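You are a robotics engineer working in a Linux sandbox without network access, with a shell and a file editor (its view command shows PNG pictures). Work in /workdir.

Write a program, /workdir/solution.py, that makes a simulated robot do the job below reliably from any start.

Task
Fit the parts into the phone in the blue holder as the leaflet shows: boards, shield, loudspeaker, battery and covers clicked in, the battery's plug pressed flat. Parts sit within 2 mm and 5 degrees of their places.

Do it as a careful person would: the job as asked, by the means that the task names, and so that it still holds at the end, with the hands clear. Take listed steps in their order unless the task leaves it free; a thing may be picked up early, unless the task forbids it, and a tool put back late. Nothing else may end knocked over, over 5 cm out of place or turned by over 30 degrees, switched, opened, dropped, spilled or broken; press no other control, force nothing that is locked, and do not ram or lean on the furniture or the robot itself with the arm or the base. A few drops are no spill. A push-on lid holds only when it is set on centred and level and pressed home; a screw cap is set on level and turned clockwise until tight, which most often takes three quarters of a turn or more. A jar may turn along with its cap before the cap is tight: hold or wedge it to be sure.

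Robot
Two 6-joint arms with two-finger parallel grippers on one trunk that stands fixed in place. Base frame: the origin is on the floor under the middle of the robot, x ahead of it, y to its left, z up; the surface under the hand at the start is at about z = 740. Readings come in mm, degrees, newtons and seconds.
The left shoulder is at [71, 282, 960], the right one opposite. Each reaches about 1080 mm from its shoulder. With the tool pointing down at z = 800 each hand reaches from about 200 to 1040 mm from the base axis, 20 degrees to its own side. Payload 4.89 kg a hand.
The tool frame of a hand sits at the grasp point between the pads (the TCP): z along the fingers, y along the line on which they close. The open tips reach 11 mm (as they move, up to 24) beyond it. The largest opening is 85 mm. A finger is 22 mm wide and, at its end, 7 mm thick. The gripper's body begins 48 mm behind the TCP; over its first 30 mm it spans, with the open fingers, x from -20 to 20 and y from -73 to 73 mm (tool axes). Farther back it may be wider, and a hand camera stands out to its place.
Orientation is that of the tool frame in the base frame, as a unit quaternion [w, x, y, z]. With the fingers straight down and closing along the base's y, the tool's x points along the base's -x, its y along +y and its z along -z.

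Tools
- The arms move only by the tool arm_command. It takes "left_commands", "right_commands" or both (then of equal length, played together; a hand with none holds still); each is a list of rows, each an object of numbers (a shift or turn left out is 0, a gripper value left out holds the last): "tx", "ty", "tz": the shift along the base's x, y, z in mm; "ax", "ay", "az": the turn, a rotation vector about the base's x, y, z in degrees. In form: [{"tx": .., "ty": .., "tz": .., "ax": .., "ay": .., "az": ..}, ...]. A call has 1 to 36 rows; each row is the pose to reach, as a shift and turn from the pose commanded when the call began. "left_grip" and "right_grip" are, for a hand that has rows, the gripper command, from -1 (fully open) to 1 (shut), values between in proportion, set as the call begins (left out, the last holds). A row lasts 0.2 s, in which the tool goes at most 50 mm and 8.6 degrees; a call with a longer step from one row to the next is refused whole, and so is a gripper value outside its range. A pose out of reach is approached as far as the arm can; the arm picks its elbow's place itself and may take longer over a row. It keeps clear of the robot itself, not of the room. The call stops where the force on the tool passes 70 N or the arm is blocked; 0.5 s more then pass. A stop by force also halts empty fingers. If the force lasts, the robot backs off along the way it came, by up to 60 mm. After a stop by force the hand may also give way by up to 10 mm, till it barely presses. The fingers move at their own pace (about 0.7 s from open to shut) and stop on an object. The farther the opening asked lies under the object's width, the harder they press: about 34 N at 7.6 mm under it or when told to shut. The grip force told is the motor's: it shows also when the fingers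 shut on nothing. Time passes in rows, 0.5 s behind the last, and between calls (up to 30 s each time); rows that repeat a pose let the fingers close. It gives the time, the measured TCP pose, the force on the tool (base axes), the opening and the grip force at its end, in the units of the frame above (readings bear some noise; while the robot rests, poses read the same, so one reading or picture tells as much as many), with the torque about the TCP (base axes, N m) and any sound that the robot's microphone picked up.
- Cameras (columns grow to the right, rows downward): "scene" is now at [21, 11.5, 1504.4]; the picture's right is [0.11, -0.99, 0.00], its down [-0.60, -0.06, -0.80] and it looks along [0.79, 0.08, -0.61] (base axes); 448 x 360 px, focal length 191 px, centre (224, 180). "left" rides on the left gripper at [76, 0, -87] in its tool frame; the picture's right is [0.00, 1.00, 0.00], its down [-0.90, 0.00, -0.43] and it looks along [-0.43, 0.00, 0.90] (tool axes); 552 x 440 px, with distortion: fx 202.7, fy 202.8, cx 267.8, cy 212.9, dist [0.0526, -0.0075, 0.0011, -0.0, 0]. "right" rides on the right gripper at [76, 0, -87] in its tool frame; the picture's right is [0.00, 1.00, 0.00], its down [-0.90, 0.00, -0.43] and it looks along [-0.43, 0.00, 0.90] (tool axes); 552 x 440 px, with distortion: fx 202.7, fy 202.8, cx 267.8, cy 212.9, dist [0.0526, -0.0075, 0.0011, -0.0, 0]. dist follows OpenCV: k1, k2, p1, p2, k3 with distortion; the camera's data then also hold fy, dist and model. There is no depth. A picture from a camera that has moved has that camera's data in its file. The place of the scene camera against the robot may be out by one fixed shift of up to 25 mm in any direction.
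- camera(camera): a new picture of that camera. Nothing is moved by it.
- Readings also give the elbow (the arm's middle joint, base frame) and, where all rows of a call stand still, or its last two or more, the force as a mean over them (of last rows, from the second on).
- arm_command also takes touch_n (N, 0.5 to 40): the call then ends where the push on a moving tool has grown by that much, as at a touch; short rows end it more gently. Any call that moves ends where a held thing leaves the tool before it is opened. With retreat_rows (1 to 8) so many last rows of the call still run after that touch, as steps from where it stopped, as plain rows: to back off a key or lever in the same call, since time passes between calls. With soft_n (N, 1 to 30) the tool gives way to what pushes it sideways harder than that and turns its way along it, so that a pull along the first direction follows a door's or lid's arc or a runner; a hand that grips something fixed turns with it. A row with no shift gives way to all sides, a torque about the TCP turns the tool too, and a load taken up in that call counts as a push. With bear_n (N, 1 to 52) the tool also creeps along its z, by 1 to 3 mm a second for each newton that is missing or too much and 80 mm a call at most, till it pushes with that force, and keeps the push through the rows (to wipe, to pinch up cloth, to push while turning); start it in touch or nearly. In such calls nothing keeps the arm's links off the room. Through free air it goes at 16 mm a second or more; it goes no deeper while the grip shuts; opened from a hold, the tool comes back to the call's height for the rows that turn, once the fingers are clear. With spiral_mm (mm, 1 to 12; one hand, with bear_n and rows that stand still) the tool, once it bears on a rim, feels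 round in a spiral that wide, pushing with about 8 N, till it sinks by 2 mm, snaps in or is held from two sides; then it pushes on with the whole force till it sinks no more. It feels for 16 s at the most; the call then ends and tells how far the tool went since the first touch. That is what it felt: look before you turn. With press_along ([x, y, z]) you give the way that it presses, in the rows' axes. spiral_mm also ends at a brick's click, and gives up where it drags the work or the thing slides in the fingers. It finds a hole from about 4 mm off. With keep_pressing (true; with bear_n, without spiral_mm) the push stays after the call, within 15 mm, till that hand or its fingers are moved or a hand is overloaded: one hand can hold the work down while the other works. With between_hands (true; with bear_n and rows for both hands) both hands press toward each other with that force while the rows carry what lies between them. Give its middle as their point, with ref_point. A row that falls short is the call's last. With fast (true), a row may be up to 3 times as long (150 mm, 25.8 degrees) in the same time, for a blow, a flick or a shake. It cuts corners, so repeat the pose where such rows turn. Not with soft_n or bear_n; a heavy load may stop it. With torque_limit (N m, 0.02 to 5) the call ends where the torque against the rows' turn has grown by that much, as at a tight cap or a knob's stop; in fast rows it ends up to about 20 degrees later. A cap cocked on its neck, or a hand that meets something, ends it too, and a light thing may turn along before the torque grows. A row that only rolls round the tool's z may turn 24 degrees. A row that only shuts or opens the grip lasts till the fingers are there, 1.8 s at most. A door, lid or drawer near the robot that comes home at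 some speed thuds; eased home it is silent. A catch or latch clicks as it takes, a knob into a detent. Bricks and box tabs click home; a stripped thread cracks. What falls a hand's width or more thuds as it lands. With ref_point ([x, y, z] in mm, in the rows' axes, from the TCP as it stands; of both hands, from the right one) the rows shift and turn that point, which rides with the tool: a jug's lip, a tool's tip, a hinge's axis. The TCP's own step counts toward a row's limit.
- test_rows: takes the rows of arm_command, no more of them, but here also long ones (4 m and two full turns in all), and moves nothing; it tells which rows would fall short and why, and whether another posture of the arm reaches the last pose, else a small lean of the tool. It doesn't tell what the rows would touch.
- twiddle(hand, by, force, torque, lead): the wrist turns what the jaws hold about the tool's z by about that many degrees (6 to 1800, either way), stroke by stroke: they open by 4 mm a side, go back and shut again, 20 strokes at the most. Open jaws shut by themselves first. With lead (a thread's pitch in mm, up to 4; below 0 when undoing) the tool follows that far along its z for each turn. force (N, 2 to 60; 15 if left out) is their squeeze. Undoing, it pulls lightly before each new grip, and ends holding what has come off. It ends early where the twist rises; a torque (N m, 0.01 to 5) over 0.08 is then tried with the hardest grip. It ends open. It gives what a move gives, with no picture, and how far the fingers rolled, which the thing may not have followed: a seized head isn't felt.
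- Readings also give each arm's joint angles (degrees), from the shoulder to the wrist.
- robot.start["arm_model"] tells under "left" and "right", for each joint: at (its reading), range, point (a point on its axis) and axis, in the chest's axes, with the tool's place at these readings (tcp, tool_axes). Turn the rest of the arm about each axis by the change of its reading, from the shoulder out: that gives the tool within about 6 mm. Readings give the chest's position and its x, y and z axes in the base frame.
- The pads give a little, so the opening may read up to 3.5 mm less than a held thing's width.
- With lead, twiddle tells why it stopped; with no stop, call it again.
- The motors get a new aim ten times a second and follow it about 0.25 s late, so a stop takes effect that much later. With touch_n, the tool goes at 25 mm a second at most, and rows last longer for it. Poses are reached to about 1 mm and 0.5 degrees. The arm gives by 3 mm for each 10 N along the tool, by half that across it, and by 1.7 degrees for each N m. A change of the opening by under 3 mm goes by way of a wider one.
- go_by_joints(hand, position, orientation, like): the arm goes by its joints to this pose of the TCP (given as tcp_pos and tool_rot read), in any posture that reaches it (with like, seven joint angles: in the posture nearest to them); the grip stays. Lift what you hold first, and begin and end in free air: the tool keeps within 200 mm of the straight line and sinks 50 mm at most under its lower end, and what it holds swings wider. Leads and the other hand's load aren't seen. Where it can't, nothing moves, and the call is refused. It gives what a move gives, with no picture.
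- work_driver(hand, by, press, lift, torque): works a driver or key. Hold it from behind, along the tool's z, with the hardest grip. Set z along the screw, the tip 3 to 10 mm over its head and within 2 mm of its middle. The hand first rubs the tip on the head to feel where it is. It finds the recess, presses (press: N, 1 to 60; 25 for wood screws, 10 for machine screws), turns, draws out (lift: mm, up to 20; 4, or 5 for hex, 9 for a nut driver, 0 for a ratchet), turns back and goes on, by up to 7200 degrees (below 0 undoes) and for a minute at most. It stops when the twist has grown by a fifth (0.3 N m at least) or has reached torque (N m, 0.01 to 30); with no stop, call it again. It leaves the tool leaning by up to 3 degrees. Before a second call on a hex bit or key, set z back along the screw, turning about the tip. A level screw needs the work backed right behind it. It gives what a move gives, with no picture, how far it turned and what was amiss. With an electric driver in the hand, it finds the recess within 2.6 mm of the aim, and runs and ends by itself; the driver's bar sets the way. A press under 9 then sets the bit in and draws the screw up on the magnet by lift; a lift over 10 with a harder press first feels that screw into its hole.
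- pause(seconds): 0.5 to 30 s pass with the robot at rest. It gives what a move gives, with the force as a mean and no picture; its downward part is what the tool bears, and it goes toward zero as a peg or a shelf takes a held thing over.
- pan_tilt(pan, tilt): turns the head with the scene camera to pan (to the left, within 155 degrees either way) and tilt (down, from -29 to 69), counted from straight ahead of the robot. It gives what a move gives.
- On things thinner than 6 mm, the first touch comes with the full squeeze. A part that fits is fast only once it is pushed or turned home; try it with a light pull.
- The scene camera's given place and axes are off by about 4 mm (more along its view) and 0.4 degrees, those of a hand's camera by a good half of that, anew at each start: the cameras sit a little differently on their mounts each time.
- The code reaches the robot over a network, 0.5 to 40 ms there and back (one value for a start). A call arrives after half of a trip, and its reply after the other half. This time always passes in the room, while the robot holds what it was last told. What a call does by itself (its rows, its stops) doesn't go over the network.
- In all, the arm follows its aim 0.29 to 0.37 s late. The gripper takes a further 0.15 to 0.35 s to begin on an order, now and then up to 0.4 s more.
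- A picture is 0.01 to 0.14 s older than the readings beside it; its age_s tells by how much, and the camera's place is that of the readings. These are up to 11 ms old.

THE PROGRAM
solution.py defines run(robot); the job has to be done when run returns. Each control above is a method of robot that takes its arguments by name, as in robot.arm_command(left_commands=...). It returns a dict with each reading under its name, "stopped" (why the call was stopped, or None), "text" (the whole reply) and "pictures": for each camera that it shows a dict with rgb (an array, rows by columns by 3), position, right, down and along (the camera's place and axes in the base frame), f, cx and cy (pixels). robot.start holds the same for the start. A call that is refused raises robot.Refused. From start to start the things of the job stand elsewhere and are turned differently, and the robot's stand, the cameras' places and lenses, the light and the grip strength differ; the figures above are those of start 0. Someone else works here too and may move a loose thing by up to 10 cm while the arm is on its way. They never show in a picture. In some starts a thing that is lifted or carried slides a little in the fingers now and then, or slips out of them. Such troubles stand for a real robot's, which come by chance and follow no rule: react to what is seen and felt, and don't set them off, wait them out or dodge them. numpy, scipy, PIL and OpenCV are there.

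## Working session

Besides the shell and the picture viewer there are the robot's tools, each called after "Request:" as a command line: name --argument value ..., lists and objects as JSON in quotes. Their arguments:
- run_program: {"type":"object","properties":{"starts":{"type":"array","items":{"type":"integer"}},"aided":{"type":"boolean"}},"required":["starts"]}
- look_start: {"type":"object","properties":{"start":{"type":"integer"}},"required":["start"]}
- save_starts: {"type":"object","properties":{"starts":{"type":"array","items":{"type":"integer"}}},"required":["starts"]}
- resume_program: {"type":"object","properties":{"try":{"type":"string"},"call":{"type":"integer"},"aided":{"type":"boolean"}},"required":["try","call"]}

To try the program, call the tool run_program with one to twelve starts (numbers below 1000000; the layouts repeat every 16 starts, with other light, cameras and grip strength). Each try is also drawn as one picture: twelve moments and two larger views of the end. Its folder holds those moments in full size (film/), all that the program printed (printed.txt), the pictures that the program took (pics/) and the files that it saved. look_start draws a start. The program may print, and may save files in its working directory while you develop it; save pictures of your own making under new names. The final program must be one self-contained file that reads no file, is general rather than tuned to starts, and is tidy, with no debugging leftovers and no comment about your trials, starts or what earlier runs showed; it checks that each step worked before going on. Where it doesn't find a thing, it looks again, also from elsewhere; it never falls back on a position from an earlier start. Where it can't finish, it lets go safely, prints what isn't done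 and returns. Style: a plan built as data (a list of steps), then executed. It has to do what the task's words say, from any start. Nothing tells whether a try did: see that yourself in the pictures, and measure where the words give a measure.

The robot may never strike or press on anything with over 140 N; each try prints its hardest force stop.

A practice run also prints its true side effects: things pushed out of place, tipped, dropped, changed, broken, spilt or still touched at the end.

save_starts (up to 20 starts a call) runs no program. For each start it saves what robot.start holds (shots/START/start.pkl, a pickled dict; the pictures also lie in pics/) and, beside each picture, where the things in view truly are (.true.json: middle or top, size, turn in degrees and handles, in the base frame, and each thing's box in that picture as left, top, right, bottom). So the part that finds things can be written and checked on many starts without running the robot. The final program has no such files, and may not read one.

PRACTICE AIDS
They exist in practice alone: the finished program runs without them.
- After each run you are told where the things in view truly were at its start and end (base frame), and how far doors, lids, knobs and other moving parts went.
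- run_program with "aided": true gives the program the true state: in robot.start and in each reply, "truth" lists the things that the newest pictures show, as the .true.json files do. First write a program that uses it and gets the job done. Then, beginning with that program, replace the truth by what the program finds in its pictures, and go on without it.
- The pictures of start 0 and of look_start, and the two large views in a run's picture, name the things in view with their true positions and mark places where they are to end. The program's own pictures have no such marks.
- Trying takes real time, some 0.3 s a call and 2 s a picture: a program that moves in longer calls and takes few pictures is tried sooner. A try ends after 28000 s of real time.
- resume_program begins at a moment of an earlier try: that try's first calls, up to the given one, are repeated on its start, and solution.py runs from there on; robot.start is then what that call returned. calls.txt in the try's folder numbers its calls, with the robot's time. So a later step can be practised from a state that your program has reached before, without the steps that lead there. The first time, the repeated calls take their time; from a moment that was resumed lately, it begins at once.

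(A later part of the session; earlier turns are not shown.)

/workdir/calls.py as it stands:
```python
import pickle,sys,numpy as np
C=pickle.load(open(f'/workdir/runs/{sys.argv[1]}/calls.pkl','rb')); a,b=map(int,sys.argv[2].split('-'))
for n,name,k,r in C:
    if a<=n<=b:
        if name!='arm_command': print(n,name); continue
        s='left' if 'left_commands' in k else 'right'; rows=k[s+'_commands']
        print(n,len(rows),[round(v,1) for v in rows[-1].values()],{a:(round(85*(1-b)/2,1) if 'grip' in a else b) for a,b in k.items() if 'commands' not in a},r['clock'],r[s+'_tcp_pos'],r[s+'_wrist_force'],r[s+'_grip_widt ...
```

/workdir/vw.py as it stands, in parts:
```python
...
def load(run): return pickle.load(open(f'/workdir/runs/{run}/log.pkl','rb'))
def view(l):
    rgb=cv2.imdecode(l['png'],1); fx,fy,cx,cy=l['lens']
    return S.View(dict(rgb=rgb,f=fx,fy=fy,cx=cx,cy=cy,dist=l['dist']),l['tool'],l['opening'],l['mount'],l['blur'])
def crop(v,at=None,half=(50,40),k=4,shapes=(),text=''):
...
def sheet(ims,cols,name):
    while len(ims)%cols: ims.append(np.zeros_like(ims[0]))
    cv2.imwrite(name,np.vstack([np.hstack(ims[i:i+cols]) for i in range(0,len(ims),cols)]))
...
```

Request:
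run_program --starts '[0,6,7,8,9,10,11,21]' --aided true

```text
start 0: the program ran to its end; ended at 1316 s after 1016 calls; force stops 0; side effects: none; picture: runs/016_start0/film.png
truly, at the start (base frame, mm): main camera middle [699.0, 189.0, 755.0], turned -93.0 degrees; wide camera middle [768.0, 240.0, 755.0], turned -107.0 degrees; front camera middle [690.0, 131.0, 754.0], turned -95.0 degrees; earpiece middle [709.0, 250.0, 754.0], turned -104.0 degrees; vibration motor middle [821.0, 118.0, 754.0], turned -99.0 degrees; main board middle [759.0, 183.0, 754.0], turned -96.0 degrees; copper shield can middle [749.0, 122.0, 752.0], turned -103.0 degrees; charging board middle [870.0, -320.0, 754.0], turned -98.0 degrees; loudspeaker box middle [883.0, -267.0, 754.0], turned -109.0 degrees; yellow-edged phone battery middle [777.0, -280.0, 754.0], turned -101.0 degrees; main board cover middle [834.0, 197.0, 752.0], turned -102.0 degrees; steel heater tube middle [745.0, 355.0, 789.0], turned -90.0 degrees; knurled ring nut middle [670.0, 365.0, 747.0], turned -90.0 degrees; new heater middle [805.0, 355.0, 782.0], turned -90.0 degrees; heater stand middle [805.0, 355.0, 753.0], turned -90.0 degrees; burnt heater middle [865.0, 355.0, 782.0], turned -90.0 degrees
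truly, at the end (base frame, mm): main camera middle [746.0, 75.0, 743.0], turned -40.0 degrees; wide camera middle [782.0, 71.0, 743.0], turned -89.0 degrees; main board middle [802.0, 58.0, 751.0], turned -72.0 degrees; copper shield can middle [800.0, 68.0, 748.0], turned -66.0 degrees; charging board middle [820.0, -116.0, 755.0], turned -90.0 degrees; loudspeaker box middle [817.0, -154.0, 751.0], turned -102.0 degrees; yellow-edged phone battery middle [789.0, -203.0, 747.0], turned -96.0 degrees; main board cover middle [824.0, 7.0, 760.0], turned -90.0 degrees; white antenna cover middle [825.0, -173.0, 741.0], turned 108.0 degrees; steel heater tube middle [745.0, 355.0, 789.0], turned -90.0 degrees; knurled ring nut middle [670.0, 365.0, 747.0], turned -90.0 degrees; heater stand middle [805.0, 355.0, 753.0], turned -90.0 degrees; battery parts board middle [827.0, -310.0, 746.0], turned -103.0 degrees; small parts board middle [770.0, 178.0, 746.0], turned -99.0 degrees; battery ribbon plug middle [803.0, -156.0, 751.0], turned to 50.8 degrees (shut 0.0, open 70.0); purple cloth middle [835.0, -628.0, 761.0], its own corners [[761.0, -582.0, 747.0], [826.0, -646.0, 740.0], [792.0, -677.0, 758.0], [861.0, -537.0, 742.0]], 24% lying open
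truly, parts that move: battery ribbon plug turns from 0 (shut) to 70 (open) degrees: 45 at the start, 44.9 to 50.8 on the way, 50.8 at the end
lt 0 z [759.0, 762.0]
[1003] open t 1296.1 p [823.7   7.  780.3] e [ 0.03  0.41 -0.36  0.12 -0.34  0.02] F [-0.2  0.2  0.3] w 48.8 0.1
  PLACED [-0.28  1.24  0.    0.    0.   -1.34] 1.02 truth dx -0.30 dy 1.00 yaw 0.0 tilt 4 z [756.0, 763.0] call 1006
  TOUCH main board cover 2.14 PUSH 1.64 [ 0.3 -0.3  4.2]
  EXAMINE main board cover placed [824.0, 7.0, 760.0] -90.0 5 [756.0, 763.0] 6dof [823.37   7.34 760.19] [-3.62 -3.57] 1.26 flat [823.37   7.34 760.17] -89.5 1.26 call 1015
real 1655 cpu 30

start 6: the program ran to its end; ended at 1860 s after 1425 calls; force stops 2, the hardest at 70 N; side effects: none; picture: runs/016_start6/film.png
truly, at the start (base frame, mm): main camera middle [787.0, 123.0, 755.0], turned -90.0 degrees; wide camera middle [854.0, 179.0, 755.0], turned -104.0 degrees; front camera middle [781.0, 66.0, 754.0], turned -92.0 degrees; earpiece middle [794.0, 185.0, 754.0], turned -101.0 degrees; main board middle [848.0, 121.0, 754.0], turned -93.0 degrees; copper shield can middle [841.0, 59.0, 752.0], turned -100.0 degrees; charging board middle [978.0, -315.0, 754.0], turned -73.0 degrees; loudspeaker box middle [967.0, -261.0, 754.0], turned -84.0 degrees; yellow-edged phone battery middle [877.0, -317.0, 754.0], turned -76.0 degrees; main board cover middle [922.0, 139.0, 752.0], turned -99.0 degrees; white antenna cover middle [990.0, -372.0, 752.0], turned -74.0 degrees; steel heater tube middle [845.0, 305.0, 789.0], turned -90.0 degrees; knurled ring nut middle [770.0, 315.0, 747.0], turned -90.0 degrees; new heater middle [905.0, 305.0, 782.0], turned -90.0 degrees; heater stand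 middle [905.0, 305.0, 753.0], turned -90.0 degrees; burnt heater middle [965.0, 305.0, 782.0], turned -90.0 degrees
truly, at the end (base frame, mm): main camera middle [857.0, 11.0, 743.0], turned -95.0 degrees; wide camera middle [861.0, 142.0, 748.0], turned 98.0 degrees; front camera middle [917.0, 9.0, 742.0], turned 85.0 degrees; earpiece middle [844.0, 91.0, 747.0], turned -93.0 degrees; vibration motor middle [941.0, -166.0, 755.0], turned -102.0 degrees; charging board middle [941.0, -222.0, 742.0], turned -78.0 degrees; loudspeaker box middle [949.0, -238.0, 747.0], turned -87.0 degrees; yellow-edged phone battery middle [885.0, -249.0, 749.0], turned -81.0 degrees; main board cover middle [923.0, -43.0, 757.0], turned -90.0 degrees; white antenna cover middle [966.0, -295.0, 746.0], turned -73.0 degrees; knurled ring nut middle [770.0, 315.0, 747.0], turned -90.0 degrees; steel heater tube middle [845.0, 305.0, 789.0], turned -90.0 degrees; heater stand middle [905.0, 305.0, 753.0], turned -90.0 degrees; battery parts board middle [934.0, -326.0, 746.0], turned -79.0 degrees; small parts board middle [856.0, 109.0, 746.0], turned -95.0 degrees
truly, parts that move: battery ribbon plug turns from 0 (shut) to 70 (open) degrees: 45 at the start, 45 to 70 on the way, 60 at the end
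412] open t 1839.8 p [923.8 -43.1 783.7] e [ 0.51  0.03  0.53 -0.   -0.25  0.19] F [-0.6  0.4  0.5] w 48.5 0.0
  PLACED [ 0.16  1.43  0.    0.    0.   -0.24] 0.9 truth dx -0.30 dy 0.00 yaw 0.0 tilt 0 z [757.0, 760.0] call 1415
   # 1418 ['heard: snap']
  TOUCH main board cover 0.38 PUSH 0.08 [0.2 0.2 3.8]
  EXAMINE main board cover placed [923.0, -43.0, 757.0] -90.0 0 [756.0, 759.0] 6dof [923.59 -43.29 757.57] [-0.29 -0.37] 1.06 flat [923.59 -43.33 757.49] -89.9 1.05 call 1424
real 2259 cpu 41

start 7: the program ran to its end; ended at 1225 s after 958 calls; force stops 0; side effects: none; picture: runs/016_start7/film.png
truly, at the start (base frame, mm): main camera middle [666.0, 171.0, 755.0], turned -69.0 degrees; wide camera middle [708.0, 246.0, 755.0], turned -83.0 degrees; front camera middle [681.0, 115.0, 754.0], turned -71.0 degrees; earpiece middle [650.0, 231.0, 754.0], turned -80.0 degrees; main board middle [723.0, 190.0, 754.0], turned -72.0 degrees; copper shield can middle [739.0, 130.0, 752.0], turned -79.0 degrees; charging board middle [809.0, -263.0, 754.0], turned -91.0 degrees; loudspeaker box middle [815.0, -208.0, 754.0], turned -102.0 degrees; yellow-edged phone battery middle [711.0, -234.0, 754.0], turned -94.0 degrees; main board cover middle [786.0, 234.0, 752.0], turned -78.0 degrees; white antenna cover middle [803.0, -320.0, 752.0], turned -92.0 degrees; steel heater tube middle [745.0, 355.0, 789.0], turned -90.0 degrees; knurled ring nut middle [670.0, 365.0, 747.0], turned -90.0 degrees; small parts board middle [736.0, 189.0, 746.0], turned -75.0 degrees; battery parts board middle [764.0, -258.0, 746.0], turned -96.0 degrees; new heater middle [805.0, 355.0, 782.0], turned -90.0 degrees
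truly, at the end (base frame, mm): main camera middle [776.0, 42.0, 757.0], turned -86.0 degrees; wide camera middle [742.0, 148.0, 748.0], turned -75.0 degrees; earpiece middle [740.0, 118.0, 747.0], turned -78.0 degrees; vibration motor middle [842.0, -116.0, 755.0], turned -130.0 degrees; main board middle [726.0, 175.0, 752.0], turned -75.0 degrees; copper shield can middle [769.0, 80.0, 741.0], turned -85.0 degrees; charging board middle [824.0, -166.0, 744.0], turned 87.0 degrees; loudspeaker box middle [795.0, -166.0, 746.0], turned 71.0 degrees; yellow-edged phone battery middle [755.0, -130.0, 755.0], turned -88.0 degrees; main board cover middle [818.0, 12.0, 757.0], turned -98.0 degrees; white antenna cover middle [826.0, -145.0, 756.0], turned -90.0 degrees; steel heater tube middle [745.0, 355.0, 789.0], turned -90.0 degrees; knurled ring nut middle [670.0, 365.0, 747.0], turned -90.0 degrees; new heater middle [805.0, 355.0, 782.0], turned -90.0 degrees; battery parts board middle [764.0, -258.0, 746.0], turned -96.0 degrees; heater stand middle [805.0, 355.0, 753.0], turned -90.0 degrees
truly, parts that move: battery ribbon plug turns from 0 (shut) to 70 (open) degrees: 45 at the start, 42.4 to 45 on the way, 42.4 at the end
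.9 0.99 call 943
   # 951 ['stopped in row 4 (left hand): the held thing left the tool; the commanded pose is now the measured one']
  PICK main board cover flat MISS lean 0 push 0.0 sq 1.2 z [-2.29 -2.09  0.11] F [1.5 4.5 3.2] held [ 0.08 -3.11 -1.09 -0.35  0.09 -0.84] 0.78 [753.0, 762.0] 6 57.2 0.0 call 952
  EXAMINE main board cover again [818.0, 12.0, 757.0] -98.0 6 [753.0, 762.0] 6dof [817.75  11.8  758.3 ] [ 1.14 -6.04] 1.2 flat [818.32  11.76 759.02] -97.7 1.01 call 957
real 1485 cpu 37

start 8: the program ran to its end; ended at 1570 s after 1206 calls; force stops 0; side effects: none; picture: runs/016_start8/film.png
truly, at the start (base frame, mm): main camera middle [654.0, 57.0, 755.0], turned -75.0 degrees; wide camera middle [704.0, 128.0, 755.0], turned -89.0 degrees; front camera middle [662.0, 0.0, 754.0], turned -77.0 degrees; earpiece middle [645.0, 119.0, 754.0], turned -86.0 degrees; vibration motor middle [792.0, 27.0, 754.0], turned -81.0 degrees; main board middle [713.0, 70.0, 754.0], turned -78.0 degrees; copper shield can middle [722.0, 9.0, 752.0], turned -85.0 degrees; charging board middle [786.0, -392.0, 754.0], turned -92.0 degrees; loudspeaker box middle [793.0, -338.0, 754.0], turned -103.0 degrees; yellow-edged phone battery middle [689.0, -362.0, 754.0], turned -95.0 degrees; main board cover middle [780.0, 107.0, 752.0], turned -84.0 degrees; white antenna cover middle [779.0, -450.0, 752.0], turned -93.0 degrees; steel heater tube middle [745.0, 255.0, 789.0], turned -90.0 degrees; knurled ring nut middle [670.0, 265.0, 747.0], turned -90.0 degrees; battery ribbon plug middle [701.0, -316.0, 761.0], turned to 45.0 degrees (shut 0.0, open 70.0); new heater middle [805.0, 255.0, 782.0], turned -90.0 degrees
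truly, at the end (base frame, mm): main camera middle [721.0, -13.0, 748.0], turned -84.0 degrees; wide camera middle [724.0, -49.0, 743.0], turned -89.0 degrees; front camera middle [792.0, -56.0, 757.0], turned -86.0 degrees; earpiece middle [795.0, -31.0, 742.0], turned 92.0 degrees; vibration motor middle [815.0, -87.0, 755.0], turned 75.0 degrees; main board middle [761.0, 1.0, 747.0], turned -85.0 degrees; copper shield can middle [746.0, -4.0, 749.0], turned -87.0 degrees; charging board middle [798.0, -272.0, 742.0], turned -90.0 degrees; loudspeaker box middle [794.0, -306.0, 747.0], turned -99.0 degrees; yellow-edged phone battery middle [815.0, -160.0, 755.0], turned -90.0 degrees; main board cover middle [806.0, -23.0, 745.0], turned -81.0 degrees; white antenna cover middle [803.0, -352.0, 750.0], turned -94.0 degrees; knurled ring nut middle [670.0, 265.0, 747.0], turned -90.0 degrees; steel heater tube middle [745.0, 255.0, 789.0], turned -90.0 degrees; battery parts board middle [741.0, -387.0, 746.0], turned -97.0 degrees; new heater middle [805.0, 255.0, 782.0], turned -90.0 degrees
truly, parts that move: battery ribbon plug turns from 0 (shut) to 70 (open) degrees: 45 at the start, -2 to 45 on the way, -2 at the end
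 745.56] [ 3.26 -8.41] 1.32 flat [805.83 -22.87 746.23] -84.4 1.04 call 1159
  BLOCKED 8.000034752062902
  EXAMINE main board cover again [806.0, -23.0, 745.0] -81.0 10 [740.0, 751.0] 6dof [805.46 -23.2  745.61] [ 3.08 -8.41] 1.34 flat [805.87 -23.09 746.51] -84.3 1.08 call 1182
  BLOCKED 7.645214428673739
  EXAMINE main board cover again [806.0, -23.0, 745.0] -81.0 10 [740.0, 751.0] 6dof [805.5  -23.03 745.24] [ 2.91 -8.14] 1.43 flat [806.07 -22.76 745.69] -84.4 1.1 call 1205
real 1861 cpu 28

start 9: the program ran to its end; ended at 1790 s after 1454 calls; force stops 3, the hardest at 70 N; side effects: none; picture: runs/016_start9/film.png
truly, at the start (base frame, mm): main camera middle [786.0, 235.0, 755.0], turned -74.0 degrees; wide camera middle [835.0, 306.0, 755.0], turned -88.0 degrees; earpiece middle [776.0, 296.0, 754.0], turned -85.0 degrees; main board middle [845.0, 249.0, 754.0], turned -77.0 degrees; copper shield can middle [856.0, 188.0, 752.0], turned -84.0 degrees; charging board middle [924.0, -224.0, 754.0], turned -72.0 degrees; loudspeaker box middle [911.0, -171.0, 754.0], turned -83.0 degrees; yellow-edged phone battery middle [823.0, -230.0, 754.0], turned -75.0 degrees; main board cover middle [911.0, 287.0, 752.0], turned -83.0 degrees; white antenna cover middle [938.0, -281.0, 752.0], turned -73.0 degrees; knurled ring nut middle [770.0, 415.0, 747.0], turned -90.0 degrees; steel heater tube middle [845.0, 405.0, 789.0], turned -90.0 degrees; small parts board middle [857.0, 247.0, 746.0], turned -80.0 degrees; new heater middle [905.0, 405.0, 782.0], turned -90.0 degrees; heater stand middle [905.0, 405.0, 753.0], turned -90.0 degrees
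truly, at the end (base frame, mm): main camera middle [826.0, 129.0, 743.0], turned 34.0 degrees; wide camera middle [838.0, 145.0, 743.0], turned 58.0 degrees; front camera middle [898.0, 104.0, 742.0], turned -80.0 degrees; earpiece middle [824.0, 250.0, 747.0], turned -128.0 degrees; main board middle [873.0, 140.0, 742.0], turned -63.0 degrees; copper shield can middle [869.0, 162.0, 743.0], turned -76.0 degrees; yellow-edged phone battery middle [869.0, -145.0, 747.0], turned -93.0 degrees; main board cover middle [783.0, 35.0, 741.0], turned -95.0 degrees; white antenna cover middle [933.0, -215.0, 751.0], turned -91.0 degrees; knurled ring nut middle [770.0, 415.0, 747.0], turned -90.0 degrees; steel heater tube middle [845.0, 405.0, 789.0], turned -90.0 degrees; small parts board middle [849.0, 271.0, 746.0], turned -83.0 degrees; new heater middle [905.0, 405.0, 782.0], turned -90.0 degrees; heater stand middle [905.0, 405.0, 753.0], turned -90.0 degrees; battery parts board middle [880.0, -237.0, 746.0], turned -77.0 degrees; burnt heater middle [965.0, 405.0, 782.0], turned -90.0 degrees
truly, parts that move: battery ribbon plug turns from 0 (shut) to 70 (open) degrees: 45 at the start, 45 to 64.9 on the way, 64.7 at the end
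.14 call 1439
   # 1447 ['stopped in row 6 (left hand): the held thing left the tool; the commanded pose is now the measured one']
  PICK main board cover flat MISS lean 8 push 2.5 sq 1.2 z [-1.58 -1.68  0.92] F [4.7 8.9 9.7] held [-0.64 -0.08 -1.91 -0.15 -0.04  0.06] 0.47 [740.0, 743.0] 0 43.4 0.0 call 1448
  EXAMINE main board cover again [783.0, 35.0, 741.0] -95.0 0 [740.0, 743.0] 6dof [783.31  35.12 741.29] [-0.17 -0.16] 2.2 flat [783.31  35.12 741.28] -95.4 2.19 call 1453
real 2018 cpu 35

start 10: the program ran to its end; ended at 1582 s after 1252 calls; force stops 0; side effects: none; picture: runs/016_start10/film.png
truly, at the start (base frame, mm): main camera middle [769.0, 143.0, 755.0], turned -86.0 degrees; wide camera middle [831.0, 203.0, 755.0], turned -100.0 degrees; front camera middle [768.0, 85.0, 754.0], turned -88.0 degrees; earpiece middle [771.0, 205.0, 754.0], turned -97.0 degrees; main board middle [829.0, 145.0, 754.0], turned -89.0 degrees; copper shield can middle [828.0, 83.0, 752.0], turned -96.0 degrees; charging board middle [861.0, -338.0, 754.0], turned -74.0 degrees; loudspeaker box middle [850.0, -284.0, 754.0], turned -85.0 degrees; yellow-edged phone battery middle [759.0, -339.0, 754.0], turned -77.0 degrees; main board cover middle [902.0, 169.0, 752.0], turned -95.0 degrees; white antenna cover middle [872.0, -395.0, 752.0], turned -75.0 degrees; steel heater tube middle [795.0, 305.0, 789.0], turned -90.0 degrees; knurled ring nut middle [720.0, 315.0, 747.0], turned -90.0 degrees; battery parts board middle [816.0, -347.0, 746.0], turned -79.0 degrees; new heater middle [855.0, 305.0, 782.0], turned -90.0 degrees; small parts board middle [841.0, 141.0, 746.0], turned -92.0 degrees
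truly, at the end (base frame, mm): main camera middle [810.0, 21.0, 743.0], turned -87.0 degrees; wide camera middle [825.0, 36.0, 743.0], turned -93.0 degrees; front camera middle [804.0, 39.0, 742.0], turned 116.0 degrees; earpiece middle [810.0, 111.0, 747.0], turned -92.0 degrees; vibration motor middle [891.0, -167.0, 755.0], turned -101.0 degrees; main board middle [829.0, 129.0, 752.0], turned -92.0 degrees; copper shield can middle [868.0, -37.0, 756.0], turned -90.0 degrees; charging board middle [870.0, -166.0, 755.0], turned -90.0 degrees; yellow-edged phone battery middle [802.0, -241.0, 746.0], turned -88.0 degrees; main board cover middle [880.0, 25.0, 743.0], turned -84.0 degrees; white antenna cover middle [874.0, -340.0, 751.0], turned -78.0 degrees; knurled ring nut middle [720.0, 315.0, 747.0], turned -90.0 degrees; steel heater tube middle [795.0, 305.0, 789.0], turned -90.0 degrees; battery parts board middle [816.0, -347.0, 746.0], turned -79.0 degrees; heater stand middle [855.0, 305.0, 753.0], turned -90.0 degrees; small parts board middle [841.0, 141.0, 746.0], turned -92.0 degrees
truly, parts that move: battery ribbon plug turns from 0 (shut) to 70 (open) degrees: 45 at the start, 45 to 49.5 on the way, 49.3 at the end
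.11 743.25] [ 0.5  -4.03] 1.39 flat [880.4   25.12 743.28] -86.0 1.18 call 1205
  BLOCKED 8.731399146412173
  EXAMINE main board cover again [880.0, 25.0, 743.0] -84.0 5 [740.0, 746.0] 6dof [880.05  25.12 743.24] [ 0.62 -4.6 ] 1.36 flat [880.44  25.15 743.21] -86.5 1.18 call 1228
  BLOCKED 9.933919498085743
  EXAMINE main board cover again [880.0, 25.0, 743.0] -84.0 5 [740.0, 746.0] 6dof [880.04  25.08 743.26] [ 0.51 -4.32] 1.36 flat [880.5   25.06 743.33] -86.3 1.19 call 1251
real 1971 cpu 48

start 11: the program ran to its end; ended at 1178 s after 954 calls; force stops 2, the hardest at 76 N; side effects: none; picture: runs/016_start11/film.png
truly, at the start (base frame, mm): main camera middle [660.0, 156.0, 755.0], turned -90.0 degrees; wide camera middle [726.0, 212.0, 755.0], turned -104.0 degrees; front camera middle [654.0, 99.0, 754.0], turned -92.0 degrees; earpiece middle [666.0, 218.0, 754.0], turned -101.0 degrees; vibration motor middle [786.0, 93.0, 754.0], turned -96.0 degrees; main board middle [720.0, 154.0, 754.0], turned -93.0 degrees; copper shield can middle [714.0, 93.0, 752.0], turned -100.0 degrees; charging board middle [772.0, -348.0, 754.0], turned -65.0 degrees; loudspeaker box middle [753.0, -296.0, 754.0], turned -76.0 degrees; yellow-edged phone battery middle [672.0, -365.0, 754.0], turned -68.0 degrees; main board cover middle [794.0, 173.0, 752.0], turned -99.0 degrees; white antenna cover middle [792.0, -402.0, 752.0], turned -66.0 degrees; battery parts board middle [730.0, -363.0, 746.0], turned -70.0 degrees; empty phone frame middle [765.0, -100.0, 754.0], turned -90.0 degrees; steel heater tube middle [695.0, 305.0, 789.0], turned -90.0 degrees; knurled ring nut middle [620.0, 315.0, 747.0], turned -90.0 degrees
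truly, at the end (base frame, mm): wide camera middle [732.0, 125.0, 748.0], turned -93.0 degrees; front camera middle [753.0, 46.0, 742.0], turned -135.0 degrees; earpiece middle [768.0, -25.0, 755.0], turned -90.0 degrees; vibration motor middle [787.0, 102.0, 750.0], turned -8.0 degrees; main board middle [772.0, -47.0, 755.0], turned -90.0 degrees; copper shield can middle [714.0, 97.0, 755.0], turned 88.0 degrees; charging board middle [764.0, -223.0, 742.0], turned 97.0 degrees; loudspeaker box middle [743.0, -166.0, 756.0], turned 90.0 degrees; yellow-edged phone battery middle [765.0, -109.0, 755.0], turned -90.0 degrees; main board cover middle [783.0, 22.0, 741.0], turned -87.0 degrees; white antenna cover middle [777.0, -166.0, 757.0], turned -90.0 degrees; battery ribbon plug middle [773.0, -60.0, 757.0], turned to 1.3 degrees (shut 0.0, open 70.0); empty phone frame middle [765.0, -100.0, 754.0], turned -90.0 degrees; small parts board middle [734.0, 165.0, 746.0], turned -97.0 degrees; phone leaflet middle [1048.0, -78.0, 873.0], turned -106.0 degrees; burnt heater middle [815.0, 305.0, 782.0], turned -90.0 degrees
truly, parts that move: battery ribbon plug turns from 0 (shut) to 70 (open) degrees: 45 at the start, -2 to 45 on the way, 1.3 at the end
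e)(**k); s.n += 1; s.note(rep)
           ~~~~~~~~~~~~^^
Refused: row 1 steps farther than a row can; nothing moved

   # 951 ['stopped in row 4 (right hand): the force on the tool passed its limit at 70 N (the readings are from after the stop) (hand on the other arm); the commanded pose is now the measured one']
real 1527 cpu 28

start 21: the program ran to its end; ended at 1446 s after 1098 calls; force stops 0; side effects: none; picture: runs/016_start21/film.png
truly, at the start (base frame, mm): main camera middle [798.0, 200.0, 755.0], turned -84.0 degrees; wide camera middle [858.0, 262.0, 755.0], turned -98.0 degrees; earpiece middle [798.0, 262.0, 754.0], turned -95.0 degrees; main board middle [858.0, 204.0, 754.0], turned -87.0 degrees; copper shield can middle [858.0, 142.0, 752.0], turned -94.0 degrees; charging board middle [975.0, -271.0, 754.0], turned -64.0 degrees; loudspeaker box middle [955.0, -220.0, 754.0], turned -75.0 degrees; yellow-edged phone battery middle [875.0, -291.0, 754.0], turned -67.0 degrees; main board cover middle [930.0, 229.0, 752.0], turned -93.0 degrees; white antenna cover middle [996.0, -326.0, 752.0], turned -65.0 degrees; knurled ring nut middle [820.0, 365.0, 747.0], turned -90.0 degrees; steel heater tube middle [895.0, 355.0, 789.0], turned -90.0 degrees; small parts board middle [870.0, 200.0, 746.0], turned -90.0 degrees; new heater middle [955.0, 355.0, 782.0], turned -90.0 degrees; heater stand middle [955.0, 355.0, 753.0], turned -90.0 degrees; burnt heater middle [1015.0, 355.0, 782.0], turned -90.0 degrees
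truly, at the end (base frame, mm): main camera middle [939.0, 20.0, 756.0], turned -90.0 degrees; wide camera middle [885.0, 185.0, 748.0], turned 92.0 degrees; front camera middle [989.0, 25.0, 755.0], turned -90.0 degrees; earpiece middle [864.0, 169.0, 747.0], turned -90.0 degrees; vibration motor middle [956.0, 37.0, 756.0], turned -123.0 degrees; main board middle [972.0, 3.0, 755.0], turned -90.0 degrees; copper shield can middle [974.0, 7.0, 757.0], turned -90.0 degrees; yellow-edged phone battery middle [881.0, -166.0, 745.0], turned -38.0 degrees; main board cover middle [958.0, 88.0, 744.0], turned -88.0 degrees; white antenna cover middle [977.0, -116.0, 757.0], turned -90.0 degrees; knurled ring nut middle [820.0, 365.0, 747.0], turned -90.0 degrees; steel heater tube middle [895.0, 355.0, 789.0], turned -90.0 degrees; small parts board middle [873.0, 195.0, 746.0], turned -92.0 degrees; battery parts board middle [933.0, -288.0, 746.0], turned -69.0 degrees; heater stand middle [955.0, 355.0, 753.0], turned -90.0 degrees
truly, parts that move: battery ribbon plug turns from 0 (shut) to 70 (open) degrees: 45 at the start, 44.9 to 45 on the way, 44.9 at the end
 88.0, 744.0] -88.0 5 [740.0, 748.0] 6dof [957.74  88.   743.99] [ 2.34 -4.12] 1.72 flat [958.29  87.78 745.01] -89.3 1.23 call 1083
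  PICK main board cover flat MISS lean 28 push 0.0 sq 1.2 z [1.35 1.35 3.05] F [0.6 4.4 1.7] held [ 1.42 -3.45 -4.04 -0.24 -0.   -2.44] 0.2 [740.0, 748.0] 5 44.2 0.1 call 1092
  EXAMINE main board cover again [958.0, 88.0, 744.0] -88.0 5 [740.0, 748.0] 6dof [957.83  87.88 744.19] [ 2.41 -4.05] 1.62 flat [958.08  87.44 745.49] -89.9 1.15 call 1097
real 1779 cpu 38
```

```bash
cd /workdir; grep -h PICK runs/016_*/printed.txt | sed -E 's/ lean.*//' | sort | uniq -c; grep -h -c BLOCKED runs/016_*/printed.txt | tr '\n' ' '; echo; grep -h -E "PICK.*flat" runs/016_*/printed.txt | sed -E 's/  PICK //; s/ +/ /g; s/held \[[^]]*\]//' | sort | awk 'NR%5==0' | cut -c1-170
```

```text
      5   PICK charging board flat MISS
      4   PICK charging board flat OK
      8   PICK charging board post OK
      1   PICK copper shield can flat MISS
      6   PICK copper shield can flat OK
      6   PICK copper shield can post OK
      1   PICK earpiece flat MISS
      2   PICK earpiece flat OK
      8   PICK earpiece post OK
      2   PICK front camera flat MISS
      4   PICK front camera flat OK
      8   PICK front camera post OK
      2   PICK loudspeaker box flat OK
      8   PICK loudspeaker box post OK
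     13   PICK main board cover flat MISS
      7   PICK main board cover flat OK
      8   PICK main board cover post OK
      7   PICK main board flat MISS
      8   PICK main board flat OK
      6   PICK main board post OK
      1   PICK main camera flat MISS
      1   PICK main camera flat OK
      7   PICK main camera post OK
      3   PICK vibration motor flat MISS
      3   PICK vibration motor flat OK
      7   PICK vibration motor post OK
      5   PICK white antenna cover flat MISS
      6   PICK white antenna cover flat OK
      8   PICK white antenna cover post OK
      8   PICK wide camera post OK
      3   PICK yellow-edged phone battery flat MISS
      2   PICK yellow-edged phone battery flat OK
      8   PICK yellow-edged phone battery post OK
20 23 12 13 28 16 30 34 
charging board flat MISS lean 0 push 2.5 sq 4.0 z [-0.34 -0.34 3.16] F [3.9 0.5 0. ]  0.54 [745.0, 749.0] 0 17.6 0.1 call 684
copper shield can flat MISS lean 10 push 1.0 sq 4.0 z [1.05 0.85 1.55] F [3.1 3.2 0.2]  0.39 [740.0, 745.0] 9 15.9 0.1 call 642
copper shield can flat OK lean 28 push 2.5 sq 2.0 z [-0.18 -0.18 0.62] F [3.6 5.1 5.1]  0.98 [764.0, 765.0] 0 19.6 5.7 call 479
front camera flat MISS lean 16 push 2.5 sq 4.0 z [-0.95 -1.15 -0.85] F [ 3.6 4.9 23.4]  0.41 [754.0, 759.0] 0 4.2 0.1 call 79
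front camera flat OK lean 30 push 1.0 sq 4.0 z [0.56 0.46 0.66] F [ 2.1 1.8 15.2]  1.51 [768.0, 772.0] 0 8.4 16.2 call 96
main board cover flat MISS lean 0 push 0.0 sq 4.0 z [-2.57 -2.57 -0.17] F [0.6 4.1 2.5]  0.66 [753.0, 762.0] 6 40.5 0.1 call 924
main board cover flat MISS lean 28 push 1.0 sq 4.0 z [1.26 1.16 3.46] F [2.6 5.3 2. ]  0.26 [740.0, 748.0] 5 39.9 0.1 call 1043
main board cover flat MISS lean 8 push 2.5 sq 1.2 z [-4. -0.9 -0.6] F [0. 0.3 0.9]  0.51 [745.0, 754.0] 9 43.6 0.0 call 1385
main board cover flat OK lean 22 push 0.0 sq 2.0 z [-1.37 -1.37 0.73] F [0.2 2.9 4.3]  1.09 [764.0, 767.0] 0 44.3 4.8 call 1401
main board flat MISS lean 0 push 0.0 sq 2.0 z [0.79 0.79 2.89] F [0.4 4.1 1.2]  0.7 [745.0, 748.0] 0 30.4 0.0 call 512
main board flat OK lean 0 push 1.0 sq 1.2 z [-1. -1.1 0.6] F [1.9 5.9 2.2]  1.24 [766.0, 769.0] 0 32.1 2.3 call 569
main board flat OK lean 28 push 1.0 sq 1.2 z [-1.03 -1.03 0.27] F [2.2 4.2 4.3]  1.42 [765.0, 768.0] 0 31.7 3.8 call 405
vibration motor flat MISS lean 26 push 0.0 sq 2.0 z [1.32 1.32 2.32] F [-0.2 1.5 4.4]  0.67 [754.0, 758.0] 0 8.1 0.1 call 619
vibration motor flat OK lean 6 push 2.5 sq 2.0 z [0.49 0.29 0.59] F [5.1 4.3 4.8]  1.21 [766.0, 770.0] 0 9.9 4.5 call 796
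white antenna cover flat MISS lean 0 push 2.5 sq 4.0 z [0.76 0.56 1.56] F [2.8 6.4 3.8]  0.32 [754.0, 757.0] 0 20.7 0.1 call 688
white antenna cover flat OK lean 16 push 2.5 sq 1.2 z [-0.51 -0.61 0.19] F [3.8 6.1 4.7]  1.55 [763.0, 766.0] 0 24.1 4.4 call 808
yellow-edged phone battery flat OK lean 0 push 1.0 sq 8 z [-0.25 -0.65 -0.05] F [ 0.8 3.8 42.9]  1.36 [767.0, 772.0] 1 83.9 42.5 call 871
```

```bash
cd /workdir && grep -h BLOCKED runs/016_*/printed.txt | awk '{printf "%d\n",$2}' | sort -n | uniq -c | tr '\n' ';'; echo; grep -v '^$' runs/016_start8/printed.txt | sed -E 's/ +/ /g; s/; the commanded pose is now the measured one//' | sed -n 20,48p | cut -c1-210
```

```text
      8 1;     10 2;     16 3;     19 4;     22 5;     32 6;     36 7;     14 8;      7 9;      3 11;      2 12;      2 13;      3 14;      2 15;
 EXAMINE earpiece dropped [795.0, -30.0, 742.0] 92.0 180 [740.0, 744.0] 6dof [795. -30. 743.75] [ 0. -0.] 0.0 flat [795. -30. 743.75] 178.0 0.0 call 156
== wide camera
 EXAMINE wide camera post [704.0, 128.0, 755.0] -89.0 0 [752.0, 757.0] 6dof [704.32 128.17 750.71] [-4.98 -6.88] 1.41 flat [703.96 127.75 750.9 ] -88.6 1.44 call 160
 PICK wide camera post OK lean 0 push 0.0 sq 2.5 z [0.63 0.23 0.23] F [-0.2 0.8 11.1] held [-0.16 -0. -0.23 -0.11 0. -0.74] 2.06 [770.0, 775.0] 0 11.4 11.6 call 178
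 EXAMINE wide camera dropped [772.0, -44.0, 743.0] -90.0 0 [740.0, 745.0] 6dof [771.54 -43.07 740.52] [ -1.38 -10.04] 1.04 flat [771.28 -43.47 741. ] -90.4 1.0 call 193
 DRAG wide camera push 2.5 way [ 0. 12.] z,F [ 0.31 3.4 -1.09 3.5 -1.09 4.1 ] moved [ 0. 11. 0.] yaw -90.0 -90.0 tilt 0 0 [740.0, 745.0] [740.0, 745.0] call 206
 EXAMINE wide camera dragged [772.0, -33.0, 743.0] -90.0 0 [740.0, 745.0] 6dof [772.35 -33.53 739.26] [0.69 1.2 ] 1.57 flat [772.42 -33.43 739.19] -89.6 1.52 call 210
 BLOCKED 9.039650347663837
 EXAMINE wide camera again [772.0, -33.0, 743.0] -90.0 0 [740.0, 745.0] 6dof [772.26 -33.66 739.64] [-0.79 1.8 ] 1.76 flat [772.26 -33.53 739.55] -89.1 1.7 call 233
 BLOCKED 8.780243747978488
 EXAMINE wide camera again [772.0, -33.0, 743.0] -90.0 0 [740.0, 745.0] 6dof [772.04 -33.67 739.64] [2.86 0.65] 1.55 flat [772.22 -33.62 739.62] -89.6 1.54 call 256
 BLOCKED 8.608484289671082
 EXAMINE wide camera again [772.0, -33.0, 743.0] -90.0 0 [740.0, 745.0] 6dof [771.94 -33.62 740.01] [-0.05 0.9 ] 1.68 flat [771.95 -33.56 740. ] -89.8 1.68 call 279
 BLOCKED 8.32618718190895
 EXAMINE wide camera again [772.0, -33.0, 743.0] -90.0 0 [740.0, 745.0] 6dof [772. -33.61 740.07] [0.5 1.3] 1.85 flat [772.03 -33.52 740.05] -89.8 1.85 call 302
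 BLOCKED 8.376683868831037
 EXAMINE wide camera again [772.0, -33.0, 743.0] -90.0 0 [740.0, 745.0] 6dof [772.15 -33.52 739.82] [0.09 1.07] 1.6 flat [772.16 -33.45 739.79] -90.3 1.6 call 325
== main camera
 EXAMINE main camera post [654.0, 57.0, 755.0] -75.0 0 [752.0, 757.0] 6dof [653.37 57.28 751.69] [ 0.41 -1.74] 1.3 flat [653.43 57.14 751.69] -77.0 1.29 call 329
 PICK main camera post OK lean 0 push 0.0 sq 4 z [-0.13 0.57 0.47] F [ 0.2 -0.1 17.1] held [ 0.16 0.35 -0.16 0.11 -0.01 -3.06] 2.16 [768.0, 774.0] 0 13.9 16.9 call 341
 EXAMINE main camera dropped [721.0, -11.0, 748.0] -84.0 0 [745.0, 750.0] 6dof [720.08 -11.45 744.71] [0.53 0.66] 1.38 flat [720.12 -11.39 744.71] -83.8 1.38 call 356
 BLOCKED 7.644193648812006
 EXAMINE main camera again [721.0, -11.0, 748.0] -84.0 0 [745.0, 750.0] 6dof [720.6 -11.42 743.94] [0.02 1.66] 1.37 flat [720.61 -11.28 743.92] -83.6 1.37 call 369
 BLOCKED 8.33278883888454
 EXAMINE main camera again [721.0, -12.0, 748.0] -84.0 0 [745.0, 750.0] 6dof [720.32 -11.51 744.57] [0.92 0.58] 1.42 flat [720.41 -11.46 744.54] -89.1 1.42 call 391
 BLOCKED 7.6200668634839985
 EXAMINE main camera again [721.0, -12.0, 748.0] -84.0 0 [745.0, 750.0] 6dof [720.48 -11.87 744.25] [0.5 2.19] 1.49 flat [720.52 -11.68 744.23] -84.4 1.45 call 412
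 BLOCKED 8.031843367863416
 EXAMINE main camera again [721.0, -12.0, 748.0] -84.0 0 [745.0, 750.0] 6dof [720.3 -11.83 744.63] [1.74 0.76] 1.46 flat [720.46 -11.76 744.6 ] -86.3 1.46 call 435
```

```bash
cd /workdir && python3 calls.py 016_start8 357-366;  python3 calls.py 016_start8 330-341; grep -h -E "EXAMINE.*dropped" runs/016_*/printed.txt | sed -E 's/.*EXAMINE (.*) dropped \[[^]]*\] (-?[0-9.]+) ([0-9]+) \[([0-9]+).*/\1:\3@\4/' | sort | awk -F: '{a[$1]=a[$1]" "$2} END{for(k in a) print k":"a[k]}'
```

```text
357 1 [-6.9, -0.4, 0.3, 0.0, 0.0, 6.2] {'left_grip': 26.0} 460.1 [719.8, -12.6, 792.3] [-0.1, 0.1, 0.2] 25.9 0.0  
358 3 [0.0, 0.0, -15.0, 0.0, 0.0, 0.0] {} 461.4 [719.7, -12.8, 776.8] [-0.1, 0.2, 1.1] 25.9 0.1  
359 3 [0.1, 0.2, -1.2, -0.0, 0.0, -0.0] {} 462.7 [720.3, -11.9, 776.4] [0.5, 0.6, 2.3] 25.9 0.5  
360 3 [-0.0, 0.1, -0.2, -0.0, 0.0, -0.0] {} 464.0 [720.3, -12.2, 776.5] [0.1, 0.5, 3.2] 26.1 1.0  
361 3 [-0.0, 0.1, -0.2, -0.0, 0.0, -0.0] {} 465.3 [721.0, -11.9, 776.5] [0.4, -0.8, 4.2] 26.2 0.4  
362 3 [-0.1, 0.1, -0.2, -0.0, 0.0, -0.0] {} 466.6 [721.0, -11.7, 776.5] [1.0, -0.9, 4.0] 26.2 0.0  
363 3 [-0.1, 0.0, -0.2, -0.0, 0.0, -0.0] {} 468.0 [721.1, -12.0, 776.3] [0.1, 1.5, 5.9] 26.4 1.6  
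364 12 [0.3, -0.5, -8.0, -0.0, 0.0, -0.0] {'touch_n': 2} 469.1 [721.0, -11.9, 776.6] [0.0, -0.6, 1.0] 26.2 0.1 stopped in row 3 (left hand): the force on the tool changed by as much 
365 1 [0.0, 0.0, 20.0, -0.0, -0.0, 0.0] {} 470.0 [718.6, -13.0, 795.0] [0.8, 0.1, 0.1] 26.2 0.1  
366 5 [6.0, -69.1, -0.6, -0.3, -0.0, -6.1] {'left_grip': 85.0} 471.7 [726.7, -78.7, 794.5] [-0.2, -0.4, -0.2] 85.0 0.0  
330 2 [-6.6, 0.1, 7.3, -0.0, 0.0, 13.0] {'left_grip': 26.0} 425.9 [653.2, 57.6, 798.0] [0.2, 0.4, -0.3] 25.5 0.1  
331 3 [0.0, 0.0, -15.0, -0.0, 0.0, 0.0] {} 427.3 [653.1, 56.3, 782.9] [0.3, -0.3, 0.3] 25.5 0.2  
332 3 [0.0, 0.1, -1.1, 0.0, -0.0, 0.0] {} 428.6 [653.6, 55.8, 782.5] [0.0, 0.0, 0.2] 25.5 0.1  
333 3 [-0.0, 0.2, -0.0, 0.0, -0.0, 0.0] {} 429.9 [653.6, 56.4, 781.4] [0.7, 0.2, -0.7] 25.5 0.1  
334 9 [-0.0, -0.3, -5.9, 0.0, -0.0, 0.0] {'touch_n': 2} 432.4 [653.7, 56.5, 775.8] [-0.3, 0.5, 1.0] 25.5 0.1  
335 3 [-0.0, 0.1, 0.1, 0.0, -0.0, 0.0] {} 433.7 [653.6, 56.4, 776.2] [0.2, -0.5, -0.1] 25.5 0.2  
336 3 [-0.0, 0.1, 0.0, 0.0, -0.0, 0.0] {} 435.0 [653.7, 56.9, 777.0] [0.9, 0.2, 0.4] 25.5 0.1  
337 3 [-0.0, 0.0, -0.1, 0.0, -0.0, 0.0] {} 436.4 [654.2, 56.4, 776.5] [-0.1, 0.8, 0.2] 25.5 0.0  
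338 2 [0.0, 0.0, 0.0, 0.0, -0.0, 0.0] {'left_grip': 16.0} 437.9 [653.5, 56.7, 776.4] [-0.1, 0.5, -0.2] 15.5 0.1  
339 4 [0.0, 0.0, 0.0, 0.0, -0.0, 0.0] {'left_grip': 10.0} 439.6 [653.5, 56.7, 776.4] [-0.1, -0.4, -0.1] 13.9 17.1  
340 5 [0.0, 0.0, 16.3, 0.0, -0.0, 0.0] {} 441.3 [653.3, 56.6, 792.4] [0.5, 0.3, -0.3] 13.9 16.9  
341 camera
yellow-edged phone battery: 0@759 10@741 17@746 17@749 19@740 3@742 5@740 7@745
wide camera: 0@740 0@740 0@740 0@745 0@745 180@745 180@745 90@740
front camera: 0@740 0@740 0@740 0@740 0@745 0@754 0@754 27@756
earpiece: 0@745 0@745 0@745 0@745 0@753 180@740 3@754 90@745
white antenna cover: 0@745 0@745 0@754 10@745 13@745 180@740 20@744 26@744
main board: 0@745 12@753 21@740 22@745 24@741 27@745 6@754 7@755
main board cover: 0@740 10@740 10@745 10@745 5@740 5@740 6@756 8@745
loudspeaker box: 0@745 0@745 0@754 163@740 171@740 22@754 90@740 9@745
charging board: 0@740 0@740 0@740 0@745 0@757 170@739 170@740 173@738
main camera: 0@740 0@740 0@740 0@740 0@745 180@740 21@754 47@745
vibration motor: 0@740 0@753 0@753 0@753 0@754 180@753 21@753
copper shield can: 0@740 0@740 11@740 16@753 25@746 8@756
```

```bash
cd /workdir && cat > d3.py <<'EOF'
import pickle,glob,sys,numpy as np
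for r in sorted(sum((glob.glob(f'runs/{a}*') for a in sys.argv[1:]),[])):
    C=pickle.load(open(r+'/calls.pkl','rb')); n=0; lost=[]; prev=None
    for i,name,k,rep in C:
        if name=='arm_command' and prev:
            s='left' if 'left_commands' in k else 'right'; row=k[s+'_commands'][-1]
            if prev[s+'_gripper_force']>2 and prev[s+'_grip_width']>5 and s+'_grip' not in k and np.hypot(row['tx'],row['ty'])>10:
                n+=1
                if 'left the tool' in (rep['stopped'] or ''): lost.append((i,prev[s+'_grip_width'],prev[s+'_gripper_force']))
        if 'left_gripper_force' in rep: prev=rep
    print(r,n,lost)
EOF
python3 d3.py 013 014 015 016; grep -h -E "DRAG" runs/016_*/printed.txt | sed -E 's/ +/ /g; s/DRAG //; s/z,F \[[^]]*\]//; s/z,F.* moved/moved/' | sort | awk 'NR%4==0' | cut -c1-170
```

```text
runs/013_start12 0 []
runs/013_start13 0 []
runs/013_start15 0 []
runs/013_start2 0 []
runs/014_start12 12 []
runs/014_start13 12 []
runs/014_start15 12 []
runs/014_start3 10 []
runs/014_start4 12 [(151, 32.0, 12.1), (210, 9.2, 13.2)]
runs/014_start5 12 [(382, 44.3, 10.3)]
runs/015_start13 0 []
runs/015_start15 0 []
runs/015_start28 0 []
runs/015_start29 0 []
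runs/015_start3 0 []
runs/015_start31 0 []
runs/016_start0 16 []
runs/016_start10 14 []
runs/016_start11 22 []
runs/016_start21 24 []
runs/016_start6 22 []
runs/016_start7 13 []
runs/016_start8 12 []
runs/016_start9 13 []
 copper shield can push 0.5 way [ 1.25 23.97]  moved [0. 0. 0.] yaw -77.0 -76.0 tilt 25 26 [746.0, 758.0] [745.0, 758.0] call 486
 copper shield can push 1.2 way [ -0.76 -23.99]  moved [-1. -1. 0.] yaw -91.0 -92.0 tilt 13 13 [753.0, 760.0] [753.0, 759.0] call 541
 copper shield can push 2.5 way [ -3.55 -23.74]  moved [-2. 0. 0.] yaw -86.0 -81.0 tilt 8 9 [756.0, 761.0] [756.0, 761.0] call 654
 copper shield can push 2.5 way [ 8.13 -22.58]  moved [1. 0. 0.] yaw -81.0 -80.0 tilt 9 9 [756.0, 761.0] [756.0, 761.0] call 671
 front camera push 2.5 way [ -6.28 -23.16]  moved [-1. -4. -2.] yaw -93.0 -91.0 tilt 27 0 [756.0, 763.0] [756.0, 760.0] call 86
 loudspeaker box push 1.2 way [ -0.28 -24. ]  moved [-1. -1. 0.] yaw -90.0 -90.0 tilt 21 18 [754.0, 767.0] [754.0, 766.0] call 813
 loudspeaker box push 1.2 way [-23.7 -3.78]  moved [0. 0. 0.] yaw -79.0 -78.0 tilt 9 9 [745.0, 753.0] [745.0, 753.0] call 727
 main board cover push 0.5 way [ 8.61 -22.4 ]  moved [1. 0. 0.] yaw -81.0 -81.0 tilt 10 10 [740.0, 751.0] [740.0, 751.0] call 1086
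 main board cover push 0.5 way [23.31 -5.71]  moved [0. 0. 0.] yaw -103.0 -103.0 tilt 10 10 [745.0, 756.0] [745.0, 756.0] call 915
 main board cover push 1.2 way [ 4.11 -23.65]  moved [0. 0. 0.] yaw -84.0 -84.0 tilt 5 5 [740.0, 746.0] [740.0, 746.0] call 1098
 main board cover push 2.5 way [ -1.03 -23.98]  moved [-1. -5. 0.] yaw -90.0 -89.0 tilt 6 9 [755.0, 763.0] [754.0, 763.0] call 868
 main board cover push 2.5 way [ 7.81 -22.69]  moved [ 0. 0. -1.] yaw -82.0 -81.0 tilt 10 10 [740.0, 751.0] [740.0, 751.0] call 1069
 main board push 0.5 way [ 4.12 23.64]  moved [0. 0. 0.] yaw -78.0 -77.0 tilt 26 26 [740.0, 763.0] [740.0, 763.0] call 439
 main board push 1.2 way [ -0.8 -23.99]  moved [ 0. -1. 0.] yaw -92.0 -92.0 tilt 21 21 [745.0, 759.0] [745.0, 759.0] call 451
 main board push 1.2 way [ 8.06 -22.61]  moved [ 3. -9. -5.] yaw -71.0 -64.0 tilt 21 0 [740.0, 754.0] [740.0, 743.0] call 421
 main board push 2.5 way [ 5.44 -23.38]  moved [ 1. -1. 0.] yaw -75.0 -75.0 tilt 27 23 [745.0, 762.0] [745.0, 760.0] call 396
 main board push 2.5 way [ 9.88 -21.87]  moved [ 3. -6. -1.] yaw -97.0 -99.0 tilt 5 6 [754.0, 761.0] [753.0, 762.0] call 523
 main camera push 0.5 way [-12. 0.]  moved [-9. 0. 0.] yaw -87.0 -87.0 tilt 0 0 [740.0, 745.0] [740.0, 745.0] call 311
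 main camera push 1.2 way [-7.99 22.63]  moved [0. 1. 0.] yaw -82.0 -83.0 tilt 21 19 [754.0, 764.0] [754.0, 764.0] call 292
 white antenna cover push 0.5 way [19.52 13.96]  moved [0. 0. 0.] yaw -79.0 -80.0 tilt 10 10 [745.0, 755.0] [745.0, 755.0] call 765
 white antenna cover push 1.2 way [23.19 6.19]  moved [1. 0. 0.] yaw -75.0 -75.0 tilt 13 12 [745.0, 757.0] [745.0, 757.0] call 874
 white antenna cover push 2.5 way [19.58 13.88]  moved [0. 1. 0.] yaw -79.0 -79.0 tilt 10 10 [745.0, 755.0] [745.0, 755.0] call 748
 wide camera push 0.5 way [ 0. 12.]  moved [0. 8. 0.] yaw -94.0 -93.0 tilt 0 0 [740.0, 745.0] [740.0, 745.0] call 222
 yellow-edged phone battery push 0.5 way [-23.99 0.67]  moved [0. 0. 0.] yaw -96.0 -95.0 tilt 16 16 [745.0, 767.0] [745.0, 767.0] call 789
 yellow-edged phone battery push 1.2 way [-23.99 0.83]  moved [-3. 2. -1.] yaw -95.0 -92.0 tilt 16 16 [745.0, 767.0] [745.0, 766.0] call 806
 yellow-edged phone battery push 2.5 way [-1.36 23.96]  moved [ 1. 17. -3.] yaw -80.0 -80.0 tilt 10 9 [741.0, 760.0] [740.0, 757.0] call 1171
 yellow-edged phone battery push 2.5 way [-5.9 23.26]  moved [-1. 0. 0.] yaw -80.0 -81.0 tilt 9 9 [740.0, 757.0] [740.0, 757.0] call 1205
```

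```bash
cd /workdir && cat > d4.py <<'EOF'
from vw import *
from solution import *
import glob
ims=[]
for r in sorted(glob.glob('runs/016*')):
    r=r.split('/')[-1]
    for l in load(r):
        n=l['notes']
        if n.get('tag')=='dropped' and 'part' in n:
            t=l['truth'][n['part']]
            if t['tilt']>18: ims.append(crop(view(l),t['centre'],half=(55,42),k=2,text=f"{r[9:]}/{l['n']} {n['part'][:10]} {t['tilt']}"))
sheet(ims,6,'pics/v.png')
EOF
python3 d4.py
```

```text
(no output)
```

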